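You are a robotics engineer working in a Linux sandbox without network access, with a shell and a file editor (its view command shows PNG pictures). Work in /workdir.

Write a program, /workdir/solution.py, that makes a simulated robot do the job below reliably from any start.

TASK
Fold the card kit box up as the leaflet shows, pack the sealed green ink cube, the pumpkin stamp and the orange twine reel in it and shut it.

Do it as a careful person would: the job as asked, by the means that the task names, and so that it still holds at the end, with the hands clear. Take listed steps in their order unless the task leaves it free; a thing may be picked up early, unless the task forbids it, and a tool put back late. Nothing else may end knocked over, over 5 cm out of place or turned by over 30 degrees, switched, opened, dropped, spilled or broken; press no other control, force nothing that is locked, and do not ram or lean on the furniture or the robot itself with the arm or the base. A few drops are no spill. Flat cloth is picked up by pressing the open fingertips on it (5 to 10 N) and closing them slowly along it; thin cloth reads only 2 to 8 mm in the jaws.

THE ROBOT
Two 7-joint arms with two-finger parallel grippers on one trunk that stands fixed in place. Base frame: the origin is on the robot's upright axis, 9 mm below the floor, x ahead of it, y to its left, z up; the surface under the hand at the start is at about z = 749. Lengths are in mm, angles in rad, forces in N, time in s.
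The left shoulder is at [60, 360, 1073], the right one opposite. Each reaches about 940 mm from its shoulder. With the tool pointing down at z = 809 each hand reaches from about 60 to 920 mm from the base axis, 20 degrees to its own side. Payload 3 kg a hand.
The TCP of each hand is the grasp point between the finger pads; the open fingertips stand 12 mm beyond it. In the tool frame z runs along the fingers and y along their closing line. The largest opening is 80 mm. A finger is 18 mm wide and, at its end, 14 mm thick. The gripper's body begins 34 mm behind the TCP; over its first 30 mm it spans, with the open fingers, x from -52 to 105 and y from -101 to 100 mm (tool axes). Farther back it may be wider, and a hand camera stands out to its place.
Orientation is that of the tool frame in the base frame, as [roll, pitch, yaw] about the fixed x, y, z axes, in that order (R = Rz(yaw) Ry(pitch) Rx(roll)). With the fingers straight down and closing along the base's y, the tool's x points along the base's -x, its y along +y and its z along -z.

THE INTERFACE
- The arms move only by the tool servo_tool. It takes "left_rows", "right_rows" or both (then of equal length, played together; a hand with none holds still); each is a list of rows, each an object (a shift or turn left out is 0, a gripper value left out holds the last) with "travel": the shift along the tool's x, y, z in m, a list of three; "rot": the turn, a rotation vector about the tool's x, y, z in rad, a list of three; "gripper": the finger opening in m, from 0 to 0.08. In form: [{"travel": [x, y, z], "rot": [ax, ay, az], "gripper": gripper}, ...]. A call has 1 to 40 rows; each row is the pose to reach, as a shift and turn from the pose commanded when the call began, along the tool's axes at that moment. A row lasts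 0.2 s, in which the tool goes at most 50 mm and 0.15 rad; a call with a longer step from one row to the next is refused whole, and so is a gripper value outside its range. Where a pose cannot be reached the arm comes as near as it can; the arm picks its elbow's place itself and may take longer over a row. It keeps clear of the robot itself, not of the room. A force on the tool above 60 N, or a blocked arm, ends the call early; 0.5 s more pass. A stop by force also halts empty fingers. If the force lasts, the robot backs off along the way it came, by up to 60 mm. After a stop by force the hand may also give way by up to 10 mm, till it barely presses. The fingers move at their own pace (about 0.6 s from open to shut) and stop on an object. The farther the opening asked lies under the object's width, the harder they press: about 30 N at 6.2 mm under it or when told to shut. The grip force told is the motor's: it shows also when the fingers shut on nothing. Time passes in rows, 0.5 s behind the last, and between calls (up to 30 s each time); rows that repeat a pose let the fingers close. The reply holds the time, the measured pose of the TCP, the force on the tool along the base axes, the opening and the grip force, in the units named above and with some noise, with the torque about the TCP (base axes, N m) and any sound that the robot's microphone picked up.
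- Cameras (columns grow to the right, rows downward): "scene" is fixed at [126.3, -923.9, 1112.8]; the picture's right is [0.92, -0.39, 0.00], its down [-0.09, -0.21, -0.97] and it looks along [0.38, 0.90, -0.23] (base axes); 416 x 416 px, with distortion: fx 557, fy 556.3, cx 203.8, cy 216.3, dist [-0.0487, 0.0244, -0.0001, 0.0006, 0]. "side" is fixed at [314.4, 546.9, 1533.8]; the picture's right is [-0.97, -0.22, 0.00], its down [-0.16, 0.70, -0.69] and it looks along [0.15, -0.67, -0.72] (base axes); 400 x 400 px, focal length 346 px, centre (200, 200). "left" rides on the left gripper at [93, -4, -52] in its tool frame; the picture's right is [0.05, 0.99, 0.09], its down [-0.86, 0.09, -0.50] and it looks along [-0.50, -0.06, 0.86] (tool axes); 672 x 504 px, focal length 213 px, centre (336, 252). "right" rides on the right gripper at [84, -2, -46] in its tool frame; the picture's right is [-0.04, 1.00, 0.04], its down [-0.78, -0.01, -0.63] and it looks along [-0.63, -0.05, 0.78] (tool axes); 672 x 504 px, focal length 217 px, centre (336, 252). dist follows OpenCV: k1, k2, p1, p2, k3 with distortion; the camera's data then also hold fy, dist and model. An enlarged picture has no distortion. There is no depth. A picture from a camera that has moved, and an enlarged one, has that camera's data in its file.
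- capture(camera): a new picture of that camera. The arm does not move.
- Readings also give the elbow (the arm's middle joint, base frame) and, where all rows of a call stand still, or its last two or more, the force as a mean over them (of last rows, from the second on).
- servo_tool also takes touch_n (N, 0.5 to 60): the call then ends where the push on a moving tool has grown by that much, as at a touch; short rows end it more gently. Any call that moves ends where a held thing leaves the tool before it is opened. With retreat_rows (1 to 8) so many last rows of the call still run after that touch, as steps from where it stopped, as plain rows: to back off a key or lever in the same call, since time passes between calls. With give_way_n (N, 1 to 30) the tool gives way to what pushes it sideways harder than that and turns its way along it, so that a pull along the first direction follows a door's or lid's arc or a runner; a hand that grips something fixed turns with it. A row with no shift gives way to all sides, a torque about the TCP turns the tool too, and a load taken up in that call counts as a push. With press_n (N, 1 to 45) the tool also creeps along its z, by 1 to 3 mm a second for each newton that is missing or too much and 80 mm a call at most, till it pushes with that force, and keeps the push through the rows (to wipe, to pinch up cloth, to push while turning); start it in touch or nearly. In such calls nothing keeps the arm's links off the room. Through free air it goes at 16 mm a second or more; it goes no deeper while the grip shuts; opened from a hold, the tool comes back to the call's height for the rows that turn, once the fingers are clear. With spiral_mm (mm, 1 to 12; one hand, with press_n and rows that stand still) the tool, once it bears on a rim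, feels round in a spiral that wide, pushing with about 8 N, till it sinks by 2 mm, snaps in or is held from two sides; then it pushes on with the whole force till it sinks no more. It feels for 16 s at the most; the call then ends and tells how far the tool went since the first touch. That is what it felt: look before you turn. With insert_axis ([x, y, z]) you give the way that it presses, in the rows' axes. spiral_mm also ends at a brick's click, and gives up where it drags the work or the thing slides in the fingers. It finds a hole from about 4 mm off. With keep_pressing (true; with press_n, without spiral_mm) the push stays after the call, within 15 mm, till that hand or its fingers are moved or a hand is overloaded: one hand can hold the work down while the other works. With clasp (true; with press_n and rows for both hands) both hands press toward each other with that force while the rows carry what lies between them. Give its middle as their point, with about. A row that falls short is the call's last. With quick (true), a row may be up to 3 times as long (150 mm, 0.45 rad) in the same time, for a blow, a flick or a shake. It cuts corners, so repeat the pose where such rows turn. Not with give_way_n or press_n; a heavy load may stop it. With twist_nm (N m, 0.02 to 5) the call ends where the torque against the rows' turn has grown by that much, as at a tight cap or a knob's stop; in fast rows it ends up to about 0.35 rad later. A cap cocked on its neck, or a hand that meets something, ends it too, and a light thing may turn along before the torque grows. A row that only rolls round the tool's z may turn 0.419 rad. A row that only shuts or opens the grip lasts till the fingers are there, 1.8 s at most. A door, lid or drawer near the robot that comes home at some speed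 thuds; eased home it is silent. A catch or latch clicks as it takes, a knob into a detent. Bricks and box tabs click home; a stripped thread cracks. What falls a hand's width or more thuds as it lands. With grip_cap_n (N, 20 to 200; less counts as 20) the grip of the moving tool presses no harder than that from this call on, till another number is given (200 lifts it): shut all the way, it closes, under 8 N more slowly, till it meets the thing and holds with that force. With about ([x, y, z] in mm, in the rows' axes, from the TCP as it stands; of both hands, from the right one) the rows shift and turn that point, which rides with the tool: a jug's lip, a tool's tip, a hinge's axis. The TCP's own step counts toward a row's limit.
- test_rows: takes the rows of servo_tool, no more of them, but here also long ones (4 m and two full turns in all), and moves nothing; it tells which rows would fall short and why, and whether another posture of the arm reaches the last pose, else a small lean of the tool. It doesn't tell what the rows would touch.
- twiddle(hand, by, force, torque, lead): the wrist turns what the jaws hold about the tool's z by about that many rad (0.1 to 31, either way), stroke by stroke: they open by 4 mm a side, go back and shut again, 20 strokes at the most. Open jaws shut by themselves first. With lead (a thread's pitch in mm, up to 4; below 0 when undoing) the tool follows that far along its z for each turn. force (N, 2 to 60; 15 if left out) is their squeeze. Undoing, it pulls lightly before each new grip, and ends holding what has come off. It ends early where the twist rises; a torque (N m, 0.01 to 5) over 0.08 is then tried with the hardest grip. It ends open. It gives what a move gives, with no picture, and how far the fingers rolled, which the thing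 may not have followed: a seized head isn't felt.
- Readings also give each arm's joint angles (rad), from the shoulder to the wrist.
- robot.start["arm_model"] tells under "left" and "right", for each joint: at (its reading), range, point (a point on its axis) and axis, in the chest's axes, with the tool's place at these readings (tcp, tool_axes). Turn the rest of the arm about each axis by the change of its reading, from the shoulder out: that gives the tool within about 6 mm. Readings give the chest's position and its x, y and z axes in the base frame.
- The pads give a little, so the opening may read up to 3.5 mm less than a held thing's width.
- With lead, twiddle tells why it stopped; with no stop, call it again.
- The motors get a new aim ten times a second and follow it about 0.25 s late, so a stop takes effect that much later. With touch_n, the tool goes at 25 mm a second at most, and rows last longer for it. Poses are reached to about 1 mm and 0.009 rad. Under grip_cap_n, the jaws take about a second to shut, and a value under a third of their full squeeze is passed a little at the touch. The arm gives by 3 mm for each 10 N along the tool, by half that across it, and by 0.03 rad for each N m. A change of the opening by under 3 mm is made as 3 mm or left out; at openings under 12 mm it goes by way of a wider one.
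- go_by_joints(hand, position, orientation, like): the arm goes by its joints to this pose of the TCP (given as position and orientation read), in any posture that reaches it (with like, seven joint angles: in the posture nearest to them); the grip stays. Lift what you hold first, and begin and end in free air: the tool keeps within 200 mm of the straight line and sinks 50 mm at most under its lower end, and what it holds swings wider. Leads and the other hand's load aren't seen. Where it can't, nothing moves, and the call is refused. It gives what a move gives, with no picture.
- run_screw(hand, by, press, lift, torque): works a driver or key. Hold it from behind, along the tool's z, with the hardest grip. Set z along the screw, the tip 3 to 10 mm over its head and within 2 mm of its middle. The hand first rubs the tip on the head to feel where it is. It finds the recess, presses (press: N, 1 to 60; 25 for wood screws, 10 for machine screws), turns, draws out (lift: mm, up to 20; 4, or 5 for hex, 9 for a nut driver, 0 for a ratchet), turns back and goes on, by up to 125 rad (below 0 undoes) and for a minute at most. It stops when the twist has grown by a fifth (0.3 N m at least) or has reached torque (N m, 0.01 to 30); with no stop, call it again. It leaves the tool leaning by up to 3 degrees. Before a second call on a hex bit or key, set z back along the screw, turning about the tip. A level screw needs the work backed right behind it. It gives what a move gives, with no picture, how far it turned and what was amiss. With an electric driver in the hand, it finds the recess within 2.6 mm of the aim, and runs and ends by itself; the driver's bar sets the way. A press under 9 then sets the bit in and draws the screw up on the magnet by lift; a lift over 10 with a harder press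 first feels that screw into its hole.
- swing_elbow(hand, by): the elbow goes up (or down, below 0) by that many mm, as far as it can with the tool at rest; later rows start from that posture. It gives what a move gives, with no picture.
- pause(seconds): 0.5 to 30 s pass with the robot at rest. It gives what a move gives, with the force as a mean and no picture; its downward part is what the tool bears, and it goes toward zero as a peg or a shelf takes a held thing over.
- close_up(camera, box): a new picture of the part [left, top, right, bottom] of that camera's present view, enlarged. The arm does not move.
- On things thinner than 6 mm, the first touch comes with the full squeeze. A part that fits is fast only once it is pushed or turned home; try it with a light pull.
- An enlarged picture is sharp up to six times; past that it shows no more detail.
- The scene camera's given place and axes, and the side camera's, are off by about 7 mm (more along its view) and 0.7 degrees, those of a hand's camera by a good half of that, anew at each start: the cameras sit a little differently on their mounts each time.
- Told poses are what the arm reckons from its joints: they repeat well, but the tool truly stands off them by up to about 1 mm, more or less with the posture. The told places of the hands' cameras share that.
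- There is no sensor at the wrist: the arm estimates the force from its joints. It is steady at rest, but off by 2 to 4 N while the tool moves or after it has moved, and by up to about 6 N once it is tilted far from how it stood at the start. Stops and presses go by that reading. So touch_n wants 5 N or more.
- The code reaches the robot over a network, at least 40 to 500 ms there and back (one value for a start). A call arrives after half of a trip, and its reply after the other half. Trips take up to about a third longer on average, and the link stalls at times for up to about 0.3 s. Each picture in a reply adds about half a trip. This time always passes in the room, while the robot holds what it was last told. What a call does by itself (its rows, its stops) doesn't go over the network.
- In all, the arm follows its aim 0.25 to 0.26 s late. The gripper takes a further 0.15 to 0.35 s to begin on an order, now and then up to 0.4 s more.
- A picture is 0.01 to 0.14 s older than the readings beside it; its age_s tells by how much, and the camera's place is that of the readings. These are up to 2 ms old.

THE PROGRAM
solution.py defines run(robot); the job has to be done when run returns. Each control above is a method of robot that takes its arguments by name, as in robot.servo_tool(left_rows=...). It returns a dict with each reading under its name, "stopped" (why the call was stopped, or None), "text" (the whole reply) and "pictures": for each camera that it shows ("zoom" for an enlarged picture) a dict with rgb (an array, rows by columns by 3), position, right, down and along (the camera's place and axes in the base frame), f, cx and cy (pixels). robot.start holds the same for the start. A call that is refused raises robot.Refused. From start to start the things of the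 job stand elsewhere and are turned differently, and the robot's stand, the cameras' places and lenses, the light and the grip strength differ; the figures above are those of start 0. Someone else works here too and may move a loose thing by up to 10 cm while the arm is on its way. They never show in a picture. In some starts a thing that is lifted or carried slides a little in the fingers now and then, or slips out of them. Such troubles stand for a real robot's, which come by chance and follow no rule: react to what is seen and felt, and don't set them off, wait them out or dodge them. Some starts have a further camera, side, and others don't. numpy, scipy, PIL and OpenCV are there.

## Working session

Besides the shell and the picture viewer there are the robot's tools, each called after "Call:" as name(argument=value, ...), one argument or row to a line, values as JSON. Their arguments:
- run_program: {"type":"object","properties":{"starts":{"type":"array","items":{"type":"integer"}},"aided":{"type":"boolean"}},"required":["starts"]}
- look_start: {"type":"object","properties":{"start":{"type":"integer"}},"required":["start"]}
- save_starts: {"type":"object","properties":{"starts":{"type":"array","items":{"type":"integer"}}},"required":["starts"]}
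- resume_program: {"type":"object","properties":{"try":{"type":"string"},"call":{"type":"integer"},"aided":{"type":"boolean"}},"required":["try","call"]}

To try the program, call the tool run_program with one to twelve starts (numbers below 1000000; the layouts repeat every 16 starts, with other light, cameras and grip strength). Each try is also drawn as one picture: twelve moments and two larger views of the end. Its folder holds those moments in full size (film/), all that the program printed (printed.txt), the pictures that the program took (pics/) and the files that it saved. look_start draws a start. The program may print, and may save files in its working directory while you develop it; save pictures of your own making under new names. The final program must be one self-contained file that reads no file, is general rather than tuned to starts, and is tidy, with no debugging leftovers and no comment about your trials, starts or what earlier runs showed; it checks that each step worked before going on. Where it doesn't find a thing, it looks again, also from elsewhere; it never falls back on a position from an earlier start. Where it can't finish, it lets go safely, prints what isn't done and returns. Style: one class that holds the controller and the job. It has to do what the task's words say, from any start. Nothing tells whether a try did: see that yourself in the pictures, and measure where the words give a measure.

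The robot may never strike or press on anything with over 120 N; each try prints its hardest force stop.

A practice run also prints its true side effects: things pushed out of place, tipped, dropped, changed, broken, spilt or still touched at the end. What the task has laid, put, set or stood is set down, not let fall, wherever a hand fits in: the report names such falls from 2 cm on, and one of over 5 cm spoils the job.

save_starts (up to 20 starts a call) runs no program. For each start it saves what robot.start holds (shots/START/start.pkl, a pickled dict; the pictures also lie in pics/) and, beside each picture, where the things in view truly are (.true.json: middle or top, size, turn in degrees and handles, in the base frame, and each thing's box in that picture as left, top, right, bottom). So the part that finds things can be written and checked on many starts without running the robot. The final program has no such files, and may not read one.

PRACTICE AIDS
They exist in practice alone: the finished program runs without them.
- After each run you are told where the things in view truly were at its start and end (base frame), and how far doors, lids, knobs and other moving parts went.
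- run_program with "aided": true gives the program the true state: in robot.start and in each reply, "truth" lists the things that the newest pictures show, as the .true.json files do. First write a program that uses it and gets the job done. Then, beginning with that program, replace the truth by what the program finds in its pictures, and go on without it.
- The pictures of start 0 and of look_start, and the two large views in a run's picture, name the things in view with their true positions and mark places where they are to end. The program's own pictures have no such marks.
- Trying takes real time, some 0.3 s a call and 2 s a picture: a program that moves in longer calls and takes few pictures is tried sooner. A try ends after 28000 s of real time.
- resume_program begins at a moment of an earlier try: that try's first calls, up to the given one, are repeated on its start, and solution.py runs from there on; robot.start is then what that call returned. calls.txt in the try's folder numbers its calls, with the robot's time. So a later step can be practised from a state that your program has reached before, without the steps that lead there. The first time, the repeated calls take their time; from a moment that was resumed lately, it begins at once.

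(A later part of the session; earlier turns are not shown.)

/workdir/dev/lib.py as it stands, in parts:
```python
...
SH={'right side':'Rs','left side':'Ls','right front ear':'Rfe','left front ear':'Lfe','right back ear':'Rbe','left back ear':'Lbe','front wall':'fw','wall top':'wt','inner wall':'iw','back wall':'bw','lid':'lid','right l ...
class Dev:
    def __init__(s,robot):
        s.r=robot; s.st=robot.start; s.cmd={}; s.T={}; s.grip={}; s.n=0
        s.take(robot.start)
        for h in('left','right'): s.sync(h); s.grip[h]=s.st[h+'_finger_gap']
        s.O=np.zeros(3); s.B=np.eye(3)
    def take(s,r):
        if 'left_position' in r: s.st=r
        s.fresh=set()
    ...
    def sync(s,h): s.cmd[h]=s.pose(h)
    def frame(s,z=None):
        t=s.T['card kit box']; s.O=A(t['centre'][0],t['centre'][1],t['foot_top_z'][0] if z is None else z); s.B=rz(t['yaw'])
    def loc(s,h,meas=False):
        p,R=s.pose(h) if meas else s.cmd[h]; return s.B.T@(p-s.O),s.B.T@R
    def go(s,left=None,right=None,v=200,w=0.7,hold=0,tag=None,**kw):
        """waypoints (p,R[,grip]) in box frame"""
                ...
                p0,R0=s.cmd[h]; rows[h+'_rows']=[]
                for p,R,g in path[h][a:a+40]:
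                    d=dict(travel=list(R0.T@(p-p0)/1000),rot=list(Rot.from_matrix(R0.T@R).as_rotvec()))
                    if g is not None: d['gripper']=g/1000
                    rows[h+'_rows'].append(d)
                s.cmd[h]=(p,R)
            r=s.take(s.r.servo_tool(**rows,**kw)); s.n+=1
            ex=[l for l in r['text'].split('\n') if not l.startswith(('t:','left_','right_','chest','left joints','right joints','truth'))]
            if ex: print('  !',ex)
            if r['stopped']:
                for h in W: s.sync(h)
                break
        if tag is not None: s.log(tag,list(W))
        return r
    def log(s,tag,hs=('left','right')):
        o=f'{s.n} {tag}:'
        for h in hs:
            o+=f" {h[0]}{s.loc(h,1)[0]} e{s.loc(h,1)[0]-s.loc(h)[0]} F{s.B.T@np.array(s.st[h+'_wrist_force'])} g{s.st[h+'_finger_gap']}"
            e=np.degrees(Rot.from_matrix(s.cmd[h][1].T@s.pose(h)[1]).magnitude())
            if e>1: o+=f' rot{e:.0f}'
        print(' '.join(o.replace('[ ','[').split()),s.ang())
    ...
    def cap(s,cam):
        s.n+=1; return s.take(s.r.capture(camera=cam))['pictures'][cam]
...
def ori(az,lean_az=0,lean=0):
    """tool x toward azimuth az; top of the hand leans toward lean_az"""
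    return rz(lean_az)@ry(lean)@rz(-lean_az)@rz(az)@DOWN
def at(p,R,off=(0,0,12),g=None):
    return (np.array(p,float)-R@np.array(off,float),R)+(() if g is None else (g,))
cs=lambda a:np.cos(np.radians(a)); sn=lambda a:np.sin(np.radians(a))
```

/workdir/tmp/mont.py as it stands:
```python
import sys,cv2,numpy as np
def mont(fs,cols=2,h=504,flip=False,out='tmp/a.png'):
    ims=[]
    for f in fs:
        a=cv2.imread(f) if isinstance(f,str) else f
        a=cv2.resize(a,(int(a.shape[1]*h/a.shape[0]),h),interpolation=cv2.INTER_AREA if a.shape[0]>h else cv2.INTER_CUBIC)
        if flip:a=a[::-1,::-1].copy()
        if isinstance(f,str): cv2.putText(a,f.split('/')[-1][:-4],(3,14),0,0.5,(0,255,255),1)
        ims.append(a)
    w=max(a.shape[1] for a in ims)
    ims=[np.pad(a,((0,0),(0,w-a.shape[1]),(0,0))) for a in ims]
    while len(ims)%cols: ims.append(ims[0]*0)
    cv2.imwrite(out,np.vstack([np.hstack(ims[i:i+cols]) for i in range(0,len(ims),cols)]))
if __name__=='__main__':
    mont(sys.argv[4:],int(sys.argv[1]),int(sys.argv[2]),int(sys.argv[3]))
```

View /workdir/tmp/a.png

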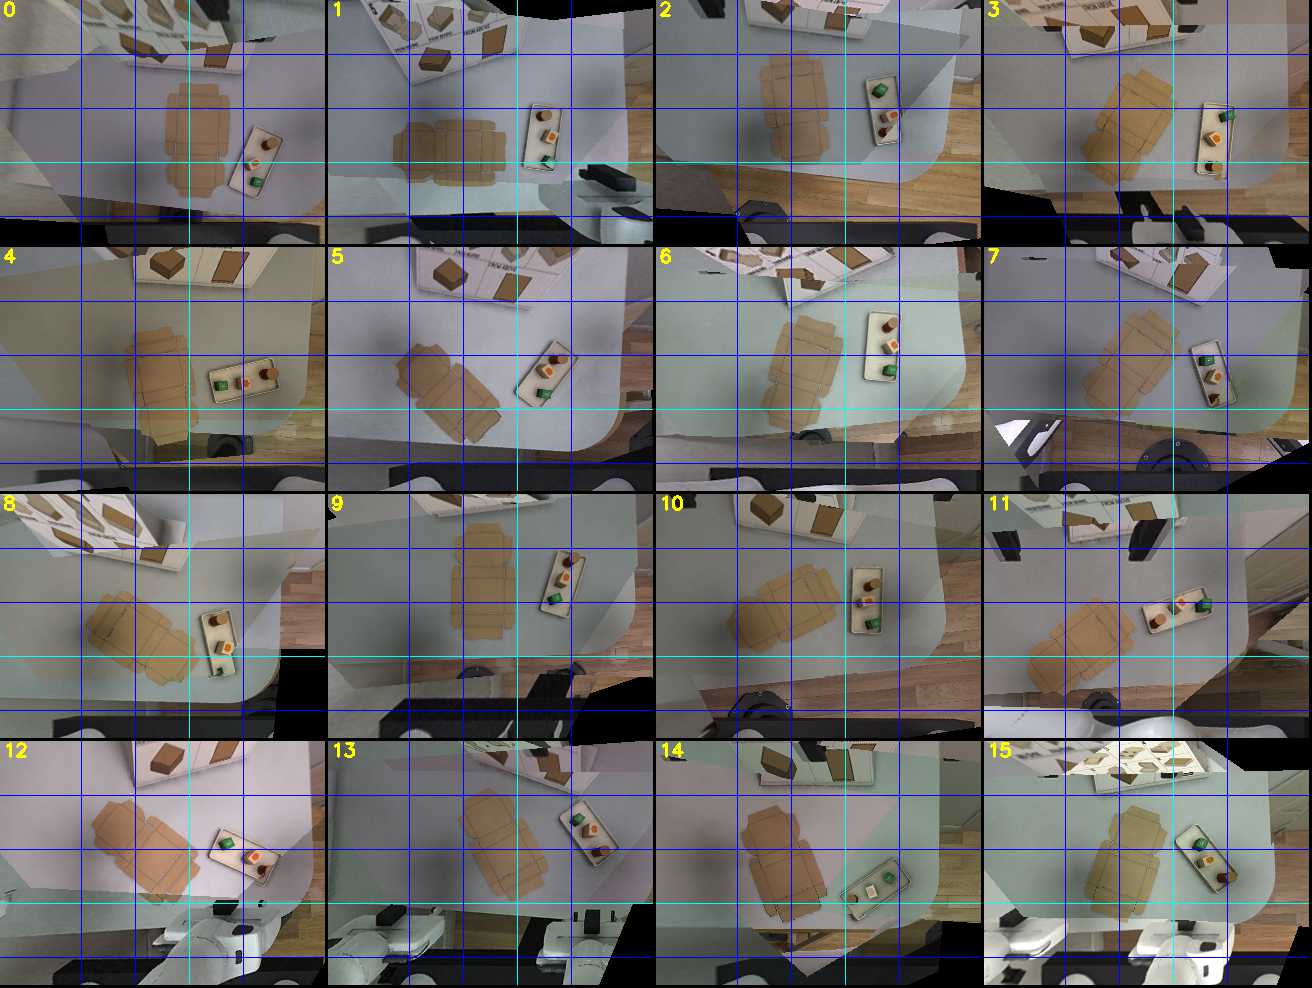

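```bash
cd /workdir
cat > dev/mk <<'E'
cd /workdir; cat dev/lib.py dev/job.py dev/run.py > solution.py; python3 -m py_compile solution.py
E
cat > dev/job.py <<'E'
class Job(Dev):
    END={'left':1,'right':-1}
    def upright(s,h,lean=12): e=s.END[h]; return ori(90*e,90*e,lean)
    def hold(s,h,v=42,z=-4):
        R=s.upright(h); e=s.END[h]
        s.go(**{h:[at((0,e*v,12),R,g=70)]},v=150)
        s.go(**{h:[at((0,e*v,z),R)]},v=30,tag='hold')
    def side(s,k):
        az=0 if k>0 else 180
        R=ori(90,az,3.5); off=(0,35*k,12); v=36
        P=lambda u,z,g=70: at((k*u,v,z),R,(0,g/2*k,12),g)
        arc=lambda r,dz,aa:[P(76.5+r*cs(a),1+dz+r*sn(a)) for a in aa]
        s.go(left=[P(124,60),P(124,8)],v=200)
        s.go(left=[P(123,-.7),P(112,-.7),P(112,-.7)]+arc(35,0,(8,16,24,30)),v=35,hold=2,tag='p1')
        s.go(left=[P(122,16),P(123,0)],v=60,tag='rest')
        s.go(left=[P(114,0)]+arc(37,-3,(20,32,45,60))+[P(80,29,50),P(66,28,50)],v=50,hold=10,tag='p2')
        s.go(left=[P(100,32,50),P(102,60,50)],v=100,tag='rel')
    def ear(s,h,k):
        e=s.END[h]; R=s.upright(h,8)
        P=lambda u,v,z: at((k*u,e*v,z),R,g=0)
        s.go(**{h:[P(130,92,70),P(130,92,22)]},v=200)
        s.go(**{h:[P(95,100,22),P(70,97,25),P(52,80,30),P(49,63.5,30)]},v=80,hold=10,tag='ear')
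        s.go(**{h:[P(40,100,35),P(40,105,70)]},v=150,tag='rel')
    def sides(s):
        s.hold('right')
        s.side(1); s.side(-1)
    def ears(s):
        s.ear('left',-1); s.ear('left',1)
        s.go(left=at((0,38,70),s.upright('left'),g=70))
        s.hold('left',38)
        s.go(right=at((0,-45,70),s.upright('right')))
        s.ear('right',1); s.ear('right',-1)
    def look(s,X=(0,0,30),half=150):
        s.cap('left');s.cap('right'); s.log('look',[])
E
cat > dev/run.py <<'E'
def run(robot):
    d=Job(robot); d.frame(735.3)
    d.go(right=at((0,-250,200),ori(180),g=70),left=at((100,100,200),ori(135),g=70),v=240,w=.74)
    d.go(right=at((0,-42,100),d.upright('right')),left=at((90,40,100),ori(90)),v=240,w=.74)
    d.look()
    d.sides(); d.look(); d.ears(); d.look()
E
sh dev/mk
```

```text
(no output)
```

Call:
run_program(
  starts=[1],
  aided=true,
)

```text
start 1: the program ran to its end; ended at 73 s after 36 calls; force stops 1, the hardest at 60 N; side effects: none; picture: runs/012_start1/film.png
truly, at the start (base frame, mm): card kit box middle [438.0, 200.0, 737.0], turned 0.0 degrees; sealed green ink cube middle [403.0, -104.0, 750.0], turned -125.0 degrees; card kit box inside top [438.0, 202.0, 738.0], turned 0.0 degrees; pumpkin stamp middle [492.0, -105.0, 751.0], turned 155.0 degrees; orange twine reel middle [568.0, -84.0, 752.0], turned -177.0 degrees; card kit box right side middle [535.0, 199.0, 737.0], turned to 0.0 degrees (shut 90.0, open 0.0); card kit box right back ear middle [535.0, 286.0, 737.0], turned to 0.0 degrees (shut 90.0, open 0.0); card kit box right front ear middle [535.0, 111.0, 737.0], turned to -0.0 degrees (shut 90.0, open 0.0); kit box leaflet middle [839.0, 225.0, 868.0], turned -72.0 degrees; kit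 goods tray middle [489.0, -88.0, 741.0], turned -98.0 degrees; card kit box back wall middle [438.0, 287.0, 737.0], turned to -0.0 degrees (shut 90.0, open 0.0); card kit box front wall middle [438.0, 113.0, 737.0], turned to -0.0 degrees (shut 90.0, open 0.0); card kit box right lid wing middle [526.0, 371.0, 737.0], turned to 0.0 degrees (shut 90.0, open 0.0); card kit box wall top middle [438.0, 89.0, 737.0], turned to -0.0 degrees (shut 90.0, open 0.0); card kit box inner wall middle [437.0, 65.0, 737.0], turned to 0.0 degrees (shut 90.0, open 0.0); card kit box lid middle [439.0, 369.0, 737.0], turned to -0.0 degrees (shut 90.0, open 0.0)
truly, at the end (base frame, mm): card kit box middle [482.0, 186.0, 737.0], turned 4.0 degrees; sealed green ink cube middle [403.0, -104.0, 750.0], turned -125.0 degrees; card kit box inside top [482.0, 188.0, 738.0], turned 4.0 degrees; pumpkin stamp middle [492.0, -105.0, 751.0], turned 155.0 degrees; orange twine reel middle [568.0, -84.0, 752.0], turned -177.0 degrees; card kit box back wall middle [477.0, 274.0, 737.0], turned to -0.0 degrees (shut 90.0, open 0.0); card kit box left front ear middle [391.0, 91.0, 737.0], turned to 0.2 degrees (shut 90.0, open 0.0); card kit box left back ear middle [380.0, 266.0, 737.0], turned to 0.2 degrees (shut 90.0, open 0.0); card kit box left side middle [385.0, 180.0, 737.0], turned to 1.0 degrees (shut 90.0, open 0.0); card kit box right back ear middle [550.0, 271.0, 763.0], turned to 44.6 degrees (shut 90.0, open 0.0); card kit box wall top middle [490.0, 75.0, 737.0], turned to -0.0 degrees (shut 90.0, open 0.0); card kit box front wall middle [488.0, 99.0, 737.0], turned to 0.3 degrees (shut 90.0, open 0.0); card kit box lid middle [471.0, 355.0, 737.0], turned to 0.0 degrees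 (shut 90.0, open 0.0); card kit box left lid wing middle [384.0, 352.0, 737.0], turned to 0.0 degrees (shut 90.0, open 0.0); card kit box inner wall middle [491.0, 52.0, 737.0], turned to -0.0 degrees (shut 90.0, open 0.0); card kit box right side middle [569.0, 192.0, 755.0], turned to 58.4 degrees (shut 90.0, open 0.0)
truly, parts that move: card kit box right side turns from 90 (shut) to 0 (open) degrees: 0 at the start, 0 to 108.8 on the way, 58.4 at the end; card kit box right back ear turns from 90 (shut) to 0 (open) degrees: 0 at the start, 0 to 84.6 on the way, 44.6 at the end; card kit box right front ear turns from 90 (shut) to 0 (open) degrees: -0 at the start, -0 to -0 on the way, -0 at the end; card kit box back wall turns from 90 (shut) to 0 (open) degrees: -0 at the start, -0 to -0 on the way, -0 at the end; card kit box front wall turns from 90 (shut) to 0 (open) degrees: -0 at the start, -0 to 0.3 on the way, 0.3 at the end; card kit box right lid wing turns from 90 (shut) to 0 (open) degrees: 0 at the start, 0 to 0.1 on the way, 0.1 at the end; card kit box wall top turns from 90 (shut) to 0 (open) degrees: -0 at the start, -0 to -0 on the way, -0 at the end; card kit box inner wall turns from 90 (shut) to 0 (open) degrees: 0 at the start, 0 to 0 on the way, -0 at the end
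0.5 0.9] F[-0.7 -0.5 2.4] g69.8 | Rs=9 box[438, 201, 737],0,0
10 p2: l[42.9 35.7 44.2] e[1.1 -0.3 2.7] F[2. -2.3 3.4] g49.9 | Rs=109 box[438, 202, 737],0,0
11 rel: l[77.2 36.5 73.7] e[-0.6 0.5 0.2] F[0.9 -0.7 -1.2] g49.9 | Rs=59
13 p1: l[-73.3 35.6 32.8] e[-0.7 -0.4 0.2] F[-1.4 -1.5 -0.6] g69.8 | Ls=1 box[440, 201, 737],0,0
14 rest: l[-89.5 35.6 15.1] e[-0.7 -0.4 1. ] F[3.3 -2.1 8.5] g69.4 | 
15 p2: l[-41.9 35.8 41.8] e[-0.1 -0.2 0.3] F[-2.2 -0.6 0. ] g49.9 | Ls=1
16 rel: l[-78.5 35.9 74.1] e[-0.7 -0.1 0.6] F[3. -0.7 -1. ] g49.9 | 
18 look: | 
  ! ['left hand out of reach, approached as far as the arm can: row 8 (row 8: the arm would meet the other arm; short by 7.0 mm and 0.0 rad)']
20 ear: l[-52.5 80.4 41.7] e[-3.5 15.2 -0.2] F[-1.1 -0.1 -0.4] g0.0 | 
21 rel: l[-43.7 121.6 82.3] e[-3.7 14.9 0.4] F[-0.4 -0.4 0.1] g0.0 | 
23 ear: l[45.5 80.7 42.8] e[-3.5 15.5 0.9] F[1.2 2.4 -0.1] g0.0 | Rs=66 Rbe=85
24 rel: l[36.6 121.4 82.6] e[-3.4 14.7 0.7] F[0.4 -0.7 0.3] g0.0 | Rs=59 Rbe=45
  ! ['left hand out of reach, approached as far as the arm can: row 1 (row 1: the arm would meet the other arm; short by 25.0 mm and 0.0 rad)']
  ! ['left hand out of reach, approached as far as the arm can: row 3 (row 3: the arm would meet the other arm; short by 5.0 mm and 0.0 rad)']
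27 hold: l[-3.6 55.8 67.8] e[-3.6 15.3 60.1] F[-0.8 0.7 1.1] g69.4 | box[440, 202, 737],0,0
  ! ['right hand out of reach, approached as far as the arm can: row 1 (row 1: the arm would meet the other arm; short by 37.0 mm and 0.0 rad)']
  ! ['the right wrist leant on something, up to 9 N', 'stops so far: 1, the hardest at 60 N', 'stopped in row 4 (right hand): the force on the tool passed its limit at 60 N (the readings are from after the stop); the commanded pose is now the measured one']
  ! ['stops so far: 1, the hardest at 60 N']
30 ear: r[48.6 -65.7 41.8] e[-0.4 -0.5 -0.1] F[-0.2 -2.4 -0.8] g0.0 | Rs=58 Ls=1 Lfe=0 Rbe=45 Lbe=0 fw=0 box[482, 186, 737],4,0
  ! ['stops so far: 1, the hardest at 60 N']
31 rel: r[ 39.5 -107.9 81.8] e[-0.5 -1.2 -0.1] F[-0.1 -0.2 -1.6] g0.0 | 
  ! ['stops so far: 1, the hardest at 60 N']
  ! ['right hand out of reach, approached as far as the arm can: row 8 (row 8: the arm would meet the other arm; short by 3.0 mm and 0.0 rad)', 'stops so far: 1, the hardest at 60 N']
33 ear: r[-51.6 -77.3 42.3] e[-2.6 -12.1 0.4] F[0.2 -1.6 -1. ] g0.0 | Rw=0?
  ! ['stops so far: 1, the hardest at 60 N']
34 rel: r[-42.3 -118.8 81.7] e[-2.3 -12.1 -0.2] F[0.1 -0.6 0.3] g0.0 | 
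36 look: |
```

```bash
cd /workdir; head -8 runs/012_start1/printed.txt; ls runs/012_start1/film; python3 tmp/mont.py 3 416 0 runs/012_start1/film/0[245678]*.png
```

```text
4 look: | box[438, 200, 737],0,0
6 hold: r[ 0.2 -43.8 16.8] e[0.2 0.7 9.1] F[-5.1 -6.2 21.9] g69.8 | 
8 p1: l[76.3 37.2 34.4] e[3.7 1.2 1.8] F[10.2 3. 0.4] g71.4 | Rs=29 box[437, 201, 737],0,0
9 rest: l[88.2 35.5 15. ] e[-0.6 -0.5 0.9] F[-0.7 -0.5 2.4] g69.8 | Rs=9 box[438, 201, 737],0,0
10 p2: l[42.9 35.7 44.2] e[1.1 -0.3 2.7] F[2. -2.3 3.4] g49.9 | Rs=109 box[438, 202, 737],0,0
11 rel: l[77.2 36.5 73.7] e[-0.6 0.5 0.2] F[0.9 -0.7 -1.2] g49.9 | Rs=59
13 p1: l[-73.3 35.6 32.8] e[-0.7 -0.4 0.2] F[-1.4 -1.5 -0.6] g69.8 | Ls=1 box[440, 201, 737],0,0
14 rest: l[-89.5 35.6 15.1] e[-0.7 -0.4 1. ] F[3.3 -2.1 8.5] g69.4 | 
00_0s.png
01_6s.png
02_11s.png
03_20s.png
04_27s.png
05_33s.png
06_45s.png
07_52s.png
08_58s.png
09_64s.png
10_70s.png
11_73s.png
```

View /workdir/tmp/a.png

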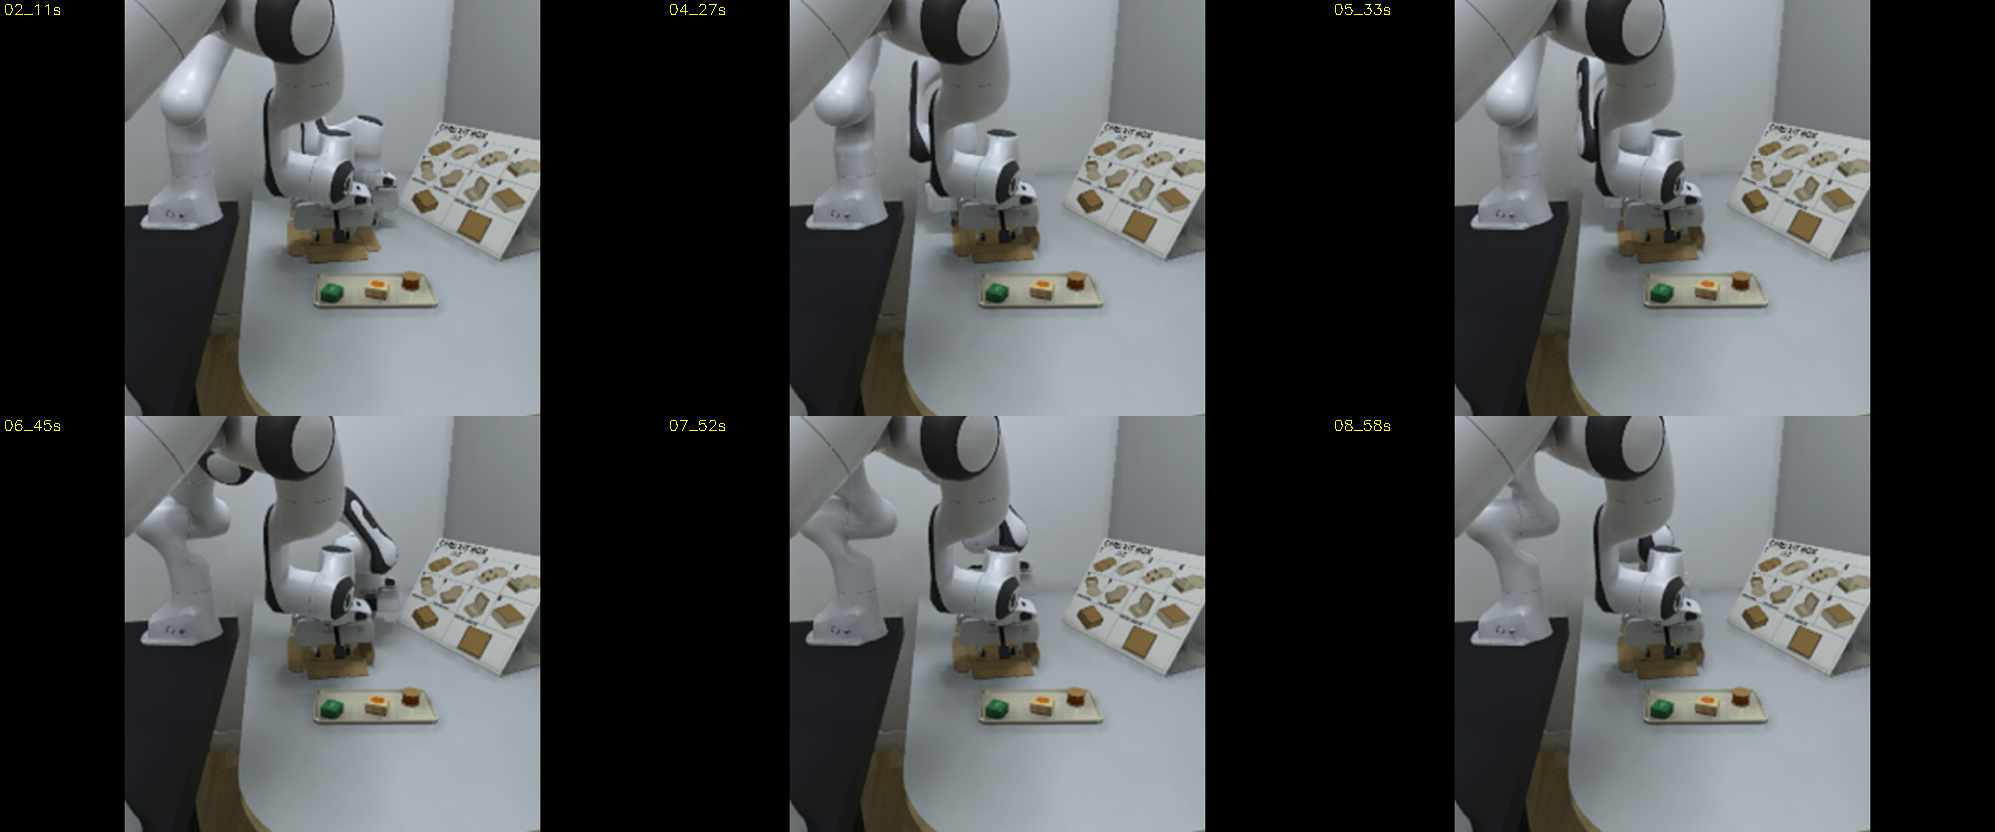

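```bash
cd /workdir; python3 - <<'E'
s=open('dev/lib.py').read()
s=s.replace("""            if ex: print('  !',ex)
""","""            if ex: print('  !',ex)
            if 'out of reach' in r['text'] or 'passed its limit' in r['text']:
                s.log('ABORT'); raise Abort()
""").replace("class Dev:","class Abort(Exception): pass\nclass Dev:")
s=s.replace("    def log(s,tag","""    def test(s,h,ws):
        p0,R0=s.cmd[h]
        rows=[dict(travel=list(R0.T@(s.O+s.B@q[0]-p0)/1000),rot=list(Rot.from_matrix(R0.T@s.B@q[1]).as_rotvec())) for q in ws]
        s.n+=1; return s.r.test_rows(**{h+'_rows':rows})
    def log(s,tag""")
s+="""
def run(robot):
    d=Job(robot)
    try: main(d)
    except Abort: d.look()
"""
open('dev/lib.py','w').write(s)
E
cat > dev/run.py <<'E'
import re
def main(d):
    d.frame(735.3)
    d.go(left=at((0,200,100),ori(90)),right=at((0,-42,10),d.upright('right')),v=240)
    first=True
    for lr in(12,25):
        d.go(right=at((0,-42,10),d.upright('right',lr)))
        for ll in(0,15,30):
            o=[]
            for u,z in((-88,2),(-45,30),(0,3),(0,70),(45,30),(88,2)):
                vs=np.arange(170,-30,-5)
                r=d.test('left',[at((u,v,z),d.upright('left',ll)) for v in vs])
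                if first: print(r); first=False
                m=re.search(r'rows? (\d+)',r['text'])
                o.append(int(vs[int(m.group(1))-1]) if m else None)
            print(lr,ll,o)
    s=d;k=-1
    d.go(right=at((0,-42,-3),d.upright('right',22)),v=40,tag='hold')
    R=ori(90,180,3.5); v=45
    P=lambda u,z,g=70: at((k*u,v,z),R,(0,g/2*k,12),g)
    s.go(left=[P(124,60),P(124,8)],v=200)
    s.go(left=P(123,-.7),v=35,tag='a');s.go(left=P(112,-.7),v=35,tag='b')
    for a in(4,8,16,24,30): s.go(left=P(76.5+35*cs(a),1+35*sn(a)),v=35,tag=a)
E
sh dev/mk
```

```text
(no output)
```

Call:
resume_program(
  try="012_start1",
  call=11,
  aided=true,
)

```text
start 1: the program ran to its end; ended at 48 s after 48 calls; force stops 0; side effects: kit box is still touched; kit box left side is still touched; picture: runs/013_start1/film.png
truly, at the start (base frame, mm): card kit box middle [438.0, 200.0, 737.0], turned 0.0 degrees; sealed green ink cube middle [403.0, -104.0, 750.0], turned -125.0 degrees; card kit box inside top [438.0, 202.0, 738.0], turned 0.0 degrees; pumpkin stamp middle [492.0, -105.0, 751.0], turned 155.0 degrees; orange twine reel middle [568.0, -84.0, 752.0], turned -177.0 degrees; card kit box right side middle [535.0, 199.0, 737.0], turned to 0.0 degrees (shut 90.0, open 0.0); card kit box right back ear middle [535.0, 286.0, 737.0], turned to 0.0 degrees (shut 90.0, open 0.0); card kit box right front ear middle [535.0, 111.0, 737.0], turned to -0.0 degrees (shut 90.0, open 0.0); kit box leaflet middle [839.0, 225.0, 868.0], turned -72.0 degrees; kit goods tray middle [489.0, -88.0, 741.0], turned -98.0 degrees; card kit box back wall middle [438.0, 287.0, 737.0], turned to -0.0 degrees (shut 90.0, open 0.0); card kit box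 front wall middle [438.0, 113.0, 737.0], turned to -0.0 degrees (shut 90.0, open 0.0); card kit box right lid wing middle [526.0, 371.0, 737.0], turned to 0.0 degrees (shut 90.0, open 0.0); card kit box wall top middle [438.0, 89.0, 737.0], turned to -0.0 degrees (shut 90.0, open 0.0); card kit box inner wall middle [437.0, 65.0, 737.0], turned to 0.0 degrees (shut 90.0, open 0.0); card kit box lid middle [439.0, 369.0, 737.0], turned to -0.0 degrees (shut 90.0, open 0.0)
truly, at the end (base frame, mm): card kit box middle [441.0, 202.0, 737.0], turned -1.0 degrees; sealed green ink cube middle [403.0, -104.0, 750.0], turned -125.0 degrees; card kit box inside top [441.0, 204.0, 738.0], turned -1.0 degrees; pumpkin stamp middle [492.0, -105.0, 751.0], turned 155.0 degrees; orange twine reel middle [568.0, -84.0, 752.0], turned -177.0 degrees; card kit box front wall middle [439.0, 115.0, 737.0], turned to 0.0 degrees (shut 90.0, open 0.0); card kit box left back ear middle [347.0, 290.0, 745.0], turned to 0.0 degrees (shut 90.0, open 0.0); card kit box left side middle [345.0, 204.0, 745.0], turned to 22.3 degrees (shut 90.0, open 0.0); card kit box wall top middle [439.0, 91.0, 737.0], turned to -0.0 degrees (shut 90.0, open 0.0); card kit box inner wall middle [439.0, 68.0, 737.0], turned to -0.0 degrees (shut 90.0, open 0.0); card kit box back wall middle [442.0, 290.0, 737.0], turned to -0.0 degrees (shut 90.0, open 0.0); card kit box right front ear middle [526.0, 112.0, 754.0], turned to 0.0 degrees (shut 90.0, open 0.0); card kit box right side middle [528.0, 201.0, 755.0], turned to 58.8 degrees (shut 90.0, open 0.0); card kit box left front ear middle [344.0, 115.0, 745.0], turned to 0.0 degrees (shut 90.0, open 0.0); card kit box left lid wing middle [356.0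, 376.0, 737.0], turned to 0.0 degrees (shut 90.0, open 0.0); card kit box lid middle [443.0, 372.0, 737.0], turned to 0.0 degrees (shut 90.0, open 0.0)
truly, parts that move: card kit box right side turns from 90 (shut) to 0 (open) degrees: 0 at the start, 0 to 108.8 on the way, 58.8 at the end; card kit box right back ear turns from 90 (shut) to 0 (open) degrees: 0 at the start, 0 to 0 on the way, 0 at the end; card kit box right front ear turns from 90 (shut) to 0 (open) degrees: -0 at the start, -0 to -0 on the way, 0 at the end; card kit box back wall turns from 90 (shut) to 0 (open) degrees: -0 at the start, -0 to -0 on the way, -0 at the end; card kit box front wall turns from 90 (shut) to 0 (open) degrees: -0 at the start, -0 to -0 on the way, 0 at the end; card kit box right lid wing turns from 90 (shut) to 0 (open) degrees: 0 at the start, 0 to 0 on the way, 0 at the end; card kit box wall top turns from 90 (shut) to 0 (open) degrees: -0 at the start, -0 to -0 on the way, -0 at the end; card kit box inner wall turns from 90 (shut) to 0 (open) degrees: 0 at the start, 0 to 0 on the way, -0 at the end
 [525.0, 112.0, 754.0], 'handles': [[523.0, 93.0, 751.0]], 'moves': 'turns', 'axis': [-0.52, 0.0, -0.86], 'pivot': [526.0, 138.0, 755.0], 'now': 0.0, 'shut_open': [90.0, 0.0]}, {'name': 'card kit box right side', 'centre': [525.0, 201.0, 755.0], 'moves': 'turns', 'axis': [0.0, -1.0, 0.0], 'pivot': [515.0, 201.0, 737.0], 'now': 58.8, 'shut_open': [90.0, 0.0]}, {'name': 'card kit box left front ear', 'centre': [341.0, 113.0, 737.0], 'handles': [[349.0, 93.0, 737.0]], 'moves': 'turns', 'axis': [-1.0, 0.0, 0.0], 'pivot': [340.0, 139.0, 737.0], 'now': 0.0, 'shut_open': [90.0, 0.0]}, {'name': 'card kit box left side', 'centre': [341.0, 202.0, 737.0], 'moves': 'turns', 'axis':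 [0.0, 1.0, 0.0], 'pivot': [362.0, 202.0, 737.0], 'now': 0.0, 'shut_open': [90.0, 0.0]}, {'name': 'card kit box lid', 'centre': [439.0, 371.0, 737.0], 'moves': 'turns', 'axis': [1.0, 0.0, 0.0], 'pivot': [439.0, 309.0, 737.0], 'now': 0.0, 'shut_open': [90.0, 0.0]}, {'name': 'card kit box lid flap', 'centre': [439.0, 448.0, 737.0], 'handles': [[439.0, 457.0, 737.0]], 'moves': 'turns', 'axis': [1.0, 0.0, 0.0], 'pivot': [439.0, 432.0, 737.0], 'now': -0.0, 'shut_open': [90.0, 0.0]}, {'name': 'card kit box back wall', 'centre': [439.0, 289.0, 737.0], 'moves': 'turns', 'axis': [1.0, 0.0, 0.0], 'pivot': [439.0, 268.0, 737.0], 'now': -0.0, 'shut_open': [90.0, 0.0]}, {'name': 'card kit box left lid wing', 'centre': [352.0, 374.0, 737.0], 'handles': [[342.0, 383.0, 737.0]], 'moves': 'turns', 'axis': [0.0, 1.0, 0.0], 'pivot': [367.0, 371.0, 737.0], 'now': 0.0, 'shut_open': [90.0, 0.0]}], 'pictures': {}}
12 0 [None, 0, 10, 5, -5, None]
12 15 [None, None, None, -10, None, None]
12 30 [None, None, None, None, None, None]
25 0 [None, None, None, None, None, None]
25 15 [None, None, None, None, None, None]
25 30 [None, None, None, None, None, None]
40 hold: r[ 0.4 -46.6 17.5] e[0.4 -0.1 9.4] F[-7.2 -8. 38.9] g69.8 | Rs=59 box[438, 202, 737],0,0
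42 a: l[-89. 44.6 14.9] e[-0.2 -0.4 1.5] F[2. -2.1 11.5] g69.4 | box[439, 202, 737],0,0
43 b: l[-84.1 44.9 13.9] e[-6.3 -0.1 0.5] F[-10.7 0.7 17.2] g71.0 rot2 | 
44 4: l[-80.3 45.7 16.4] e[-3.1 0.7 -1.2] F[-10.7 3.8 -1.5] g71.0 | Ls=2 box[440, 202, 737],-1,0
45 8: l[-79.9 46. 18.5] e[-2.9 1. -1.5] F[-9.2 3.3 -1.9] g71.0 | Ls=4
46 16: l[-79. 46.1 22.7] e[-3.1 1.1 -2.1] F[-7.2 2.7 -2.9] g71.0 | Ls=11
47 24: l[-77.5 46.3 27.7] e[-3.2 1.3 -1.7] F[-8.4 2.7 -3.8] g71.0 | Ls=18 box[441, 202, 737],-1,0
48 30: l[-76.1 46.3 30.6] e[-3.5 1.3 -2. ] F[-9.6 2.3 -2.3] g71.0 | Ls=22
```

```bash
cd /workdir; head -3 runs/013_start1/printed.txt | cut -c1-700
```

```text
{'stopped': None, 'text': 'every row is in reach', 'every row is in reach': '', 'truth': [{'name': 'card kit box', 'centre': [438.0, 202.0, 737.0], 'size': [153.0, 133.0, 3.0], 'yaw': 0.0, 'tilt': 0, 'foot_top_z': [735.0, 738.0]}, {'name': 'sealed green ink cube', 'centre': [403.0, -104.0, 750.0], 'size': [34.0, 34.0, 22.0], 'yaw': -125.0, 'tilt': 0, 'foot_top_z': [739.0, 761.0]}, {'name': 'card kit box inside', 'top': [438.0, 203.0, 738.0], 'size': [126.0, 96.0], 'yaw': 0.0}, {'name': 'pumpkin stamp', 'centre': [492.0, -105.0, 751.0], 'size': [44.0, 32.0, 24.0], 'yaw': 155.0, 'tilt': 0, 'foot_top_z': [739.0, 763.0]}, {'name': 'orange twine reel', 'centre': [568.0, -84.0, 752.0], 'size': [38
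12 0 [None, 0, 10, 5, -5, None]
12 15 [None, None, None, -10, None, None]
```

```bash
cd /workdir
cat > dev/run.py <<'E'
def main(d):
    d.frame(735.3)
    d.go(left=at((0,150,100),ori(90)),right=at((0,-42,10),d.upright('right')),v=240)
    for lr,ll,u,z,vmin in((12,0,0,30,52),(12,0,50,30,30),(12,12,0,10,36),(22,0,50,30,15),(22,0,0,30,38),(22,12,0,10,22),(22,22,0,10,8),(22,22,0,70,30)):
        d.go(left=at((u,130,z),d.upright('left',ll),g=0),v=240)
        d.go(right=at((0,-42,14),d.upright('right',lr)))
        try: d.go(left=[at((u,100,z),d.upright('left',ll))]+[at((u,v,z),d.upright('left',ll)) for v in np.arange(95,vmin,-6)],v=200,tag='ok')
        except Abort: d.sync('left')
        print('>>',lr,ll,u,z,d.loc('left')[0])
E
sh dev/mk
```

```text
(no output)
```

Call:
resume_program(
  try="012_start1",
  call=2,
  aided=true,
)

```text
start 1: the program ran to its end; ended at 55 s after 25 calls; force stops 0; side effects: none; picture: runs/014_start1/film.png
truly, at the start (base frame, mm): card kit box middle [438.0, 200.0, 737.0], turned 0.0 degrees; sealed green ink cube middle [403.0, -104.0, 750.0], turned -125.0 degrees; card kit box inside top [438.0, 202.0, 738.0], turned 0.0 degrees; pumpkin stamp middle [492.0, -105.0, 751.0], turned 155.0 degrees; orange twine reel middle [568.0, -84.0, 752.0], turned -177.0 degrees; card kit box right side middle [535.0, 199.0, 737.0], turned to 0.0 degrees (shut 90.0, open 0.0); card kit box right back ear middle [535.0, 286.0, 737.0], turned to 0.0 degrees (shut 90.0, open 0.0); card kit box right front ear middle [535.0, 111.0, 737.0], turned to -0.0 degrees (shut 90.0, open 0.0); kit box leaflet middle [839.0, 225.0, 868.0], turned -72.0 degrees; kit goods tray middle [489.0, -88.0, 741.0], turned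 -98.0 degrees; card kit box back wall middle [438.0, 287.0, 737.0], turned to -0.0 degrees (shut 90.0, open 0.0); card kit box front wall middle [438.0, 113.0, 737.0], turned to -0.0 degrees (shut 90.0, open 0.0); card kit box right lid wing middle [526.0, 371.0, 737.0], turned to 0.0 degrees (shut 90.0, open 0.0); card kit box wall top middle [438.0, 89.0, 737.0], turned to -0.0 degrees (shut 90.0, open 0.0); card kit box inner wall middle [437.0, 65.0, 737.0], turned to 0.0 degrees (shut 90.0, open 0.0); card kit box lid middle [439.0, 369.0, 737.0], turned to -0.0 degrees (shut 90.0, open 0.0)
truly, at the end (base frame, mm): card kit box middle [438.0, 200.0, 737.0], turned 0.0 degrees; sealed green ink cube middle [403.0, -104.0, 750.0], turned -125.0 degrees; card kit box inside top [438.0, 202.0, 738.0], turned 0.0 degrees; pumpkin stamp middle [492.0, -105.0, 751.0], turned 155.0 degrees; orange twine reel middle [568.0, -84.0, 752.0], turned -177.0 degrees; card kit box front wall middle [438.0, 113.0, 737.0], turned to -0.0 degrees (shut 90.0, open 0.0); card kit box wall top middle [438.0, 89.0, 737.0], turned to -0.0 degrees (shut 90.0, open 0.0); card kit box inner wall middle [437.0, 65.0, 737.0], turned to 0.0 degrees (shut 90.0, open 0.0); card kit box back wall middle [438.0, 287.0, 737.0], turned to -0.0 degrees (shut 90.0, open 0.0); card kit box right front ear middle [535.0, 111.0, 737.0], turned to -0.0 degrees (shut 90.0, open 0.0); card kit box left front ear middle [341.0, 111.0, 737.0], turned to -0.0 degrees (shut 90.0, open 0.0); card kit box right side middle [535.0, 199.0, 737.0], turned to 0.0 degrees (shut 90.0, open 0.0); card kit box left side middle [341.0, 200.0, 737.0], turned to 0.0 degrees (shut 90.0, open 0.0); card kit box right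 back ear middle [535.0, 286.0, 737.0], turned to 0.0 degrees (shut 90.0, open 0.0); card kit box left back ear middle [342.0, 287.0, 737.0], turned to 0.0 degrees (shut 90.0, open 0.0); card kit box lid middle [439.0, 369.0, 737.0], turned to -0.0 degrees (shut 90.0, open 0.0)
truly, parts that move: card kit box right side turns from 90 (shut) to 0 (open) degrees: 0 at the start, 0 to 0 on the way, 0 at the end; card kit box right back ear turns from 90 (shut) to 0 (open) degrees: 0 at the start, 0 to 0 on the way, 0 at the end; card kit box right front ear turns from 90 (shut) to 0 (open) degrees: -0 at the start, -0 to -0 on the way, -0 at the end; card kit box back wall turns from 90 (shut) to 0 (open) degrees: -0 at the start, -0 to -0 on the way, -0 at the end; card kit box front wall turns from 90 (shut) to 0 (open) degrees: -0 at the start, -0 to -0 on the way, -0 at the end; card kit box right lid wing turns from 90 (shut) to 0 (open) degrees: 0 at the start, 0 to 0 on the way, 0 at the end; card kit box wall top turns from 90 (shut) to 0 (open) degrees: -0 at the start, -0 to -0 on the way, -0 at the end; card kit box inner wall turns from 90 (shut) to 0 (open) degrees: 0 at the start, 0 to 0 on the way, 0 at the end
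4 ok: l[0.9 52.5 41.6] e[0.9 -0.5 -0.4] F[-0.9 3.4 0.1] g0.0 | box[438, 200, 737],0,0
>> 12 0 0 30 [ 0. 53. 42.]
7 ok: l[51. 34.8 41.5] e[1. -0.2 -0.5] F[-0.7 -0.4 -1. ] g0.0 | 
>> 12 0 50 30 [50. 35. 42.]
10 ok: l[0.6 42.7 20.7] e[0.6 -0.8 -1. ] F[-0.6 -0.4 1.2] g0.0 | 
>> 12 12 0 10 [ 0.  43.5 21.7]
13 ok: l[50.9 16.8 41.3] e[0.9 -0.2 -0.7] F[1.2 2.9 -1.1] g0.0 | 
>> 22 0 50 30 [50. 17. 42.]
16 ok: l[1.3 40.7 41.3] e[1.3 -0.3 -0.7] F[1.7 1.1 -0.2] g0.0 | 
>> 22 0 0 30 [ 0. 41. 42.]
19 ok: l[1.2 25. 21.2] e[1.2 -0.5 -0.5] F[-1.3 0.4 0.6] g0.0 | 
>> 22 12 0 10 [ 0.  25.5 21.7]
22 ok: l[0.6 14.7 20.5] e[0.6 -0.8 -0.6] F[3. 0.5 0.8] g0.0 | 
>> 22 22 0 10 [ 0.  15.5 21.1]
25 ok: l[1.2 39.5 80.8] e[1.2 0. -0.3] F[0.4 0.4 -2.6] g0.0 | 
>> 22 22 0 70 [ 0.  39.5 81.1]
```

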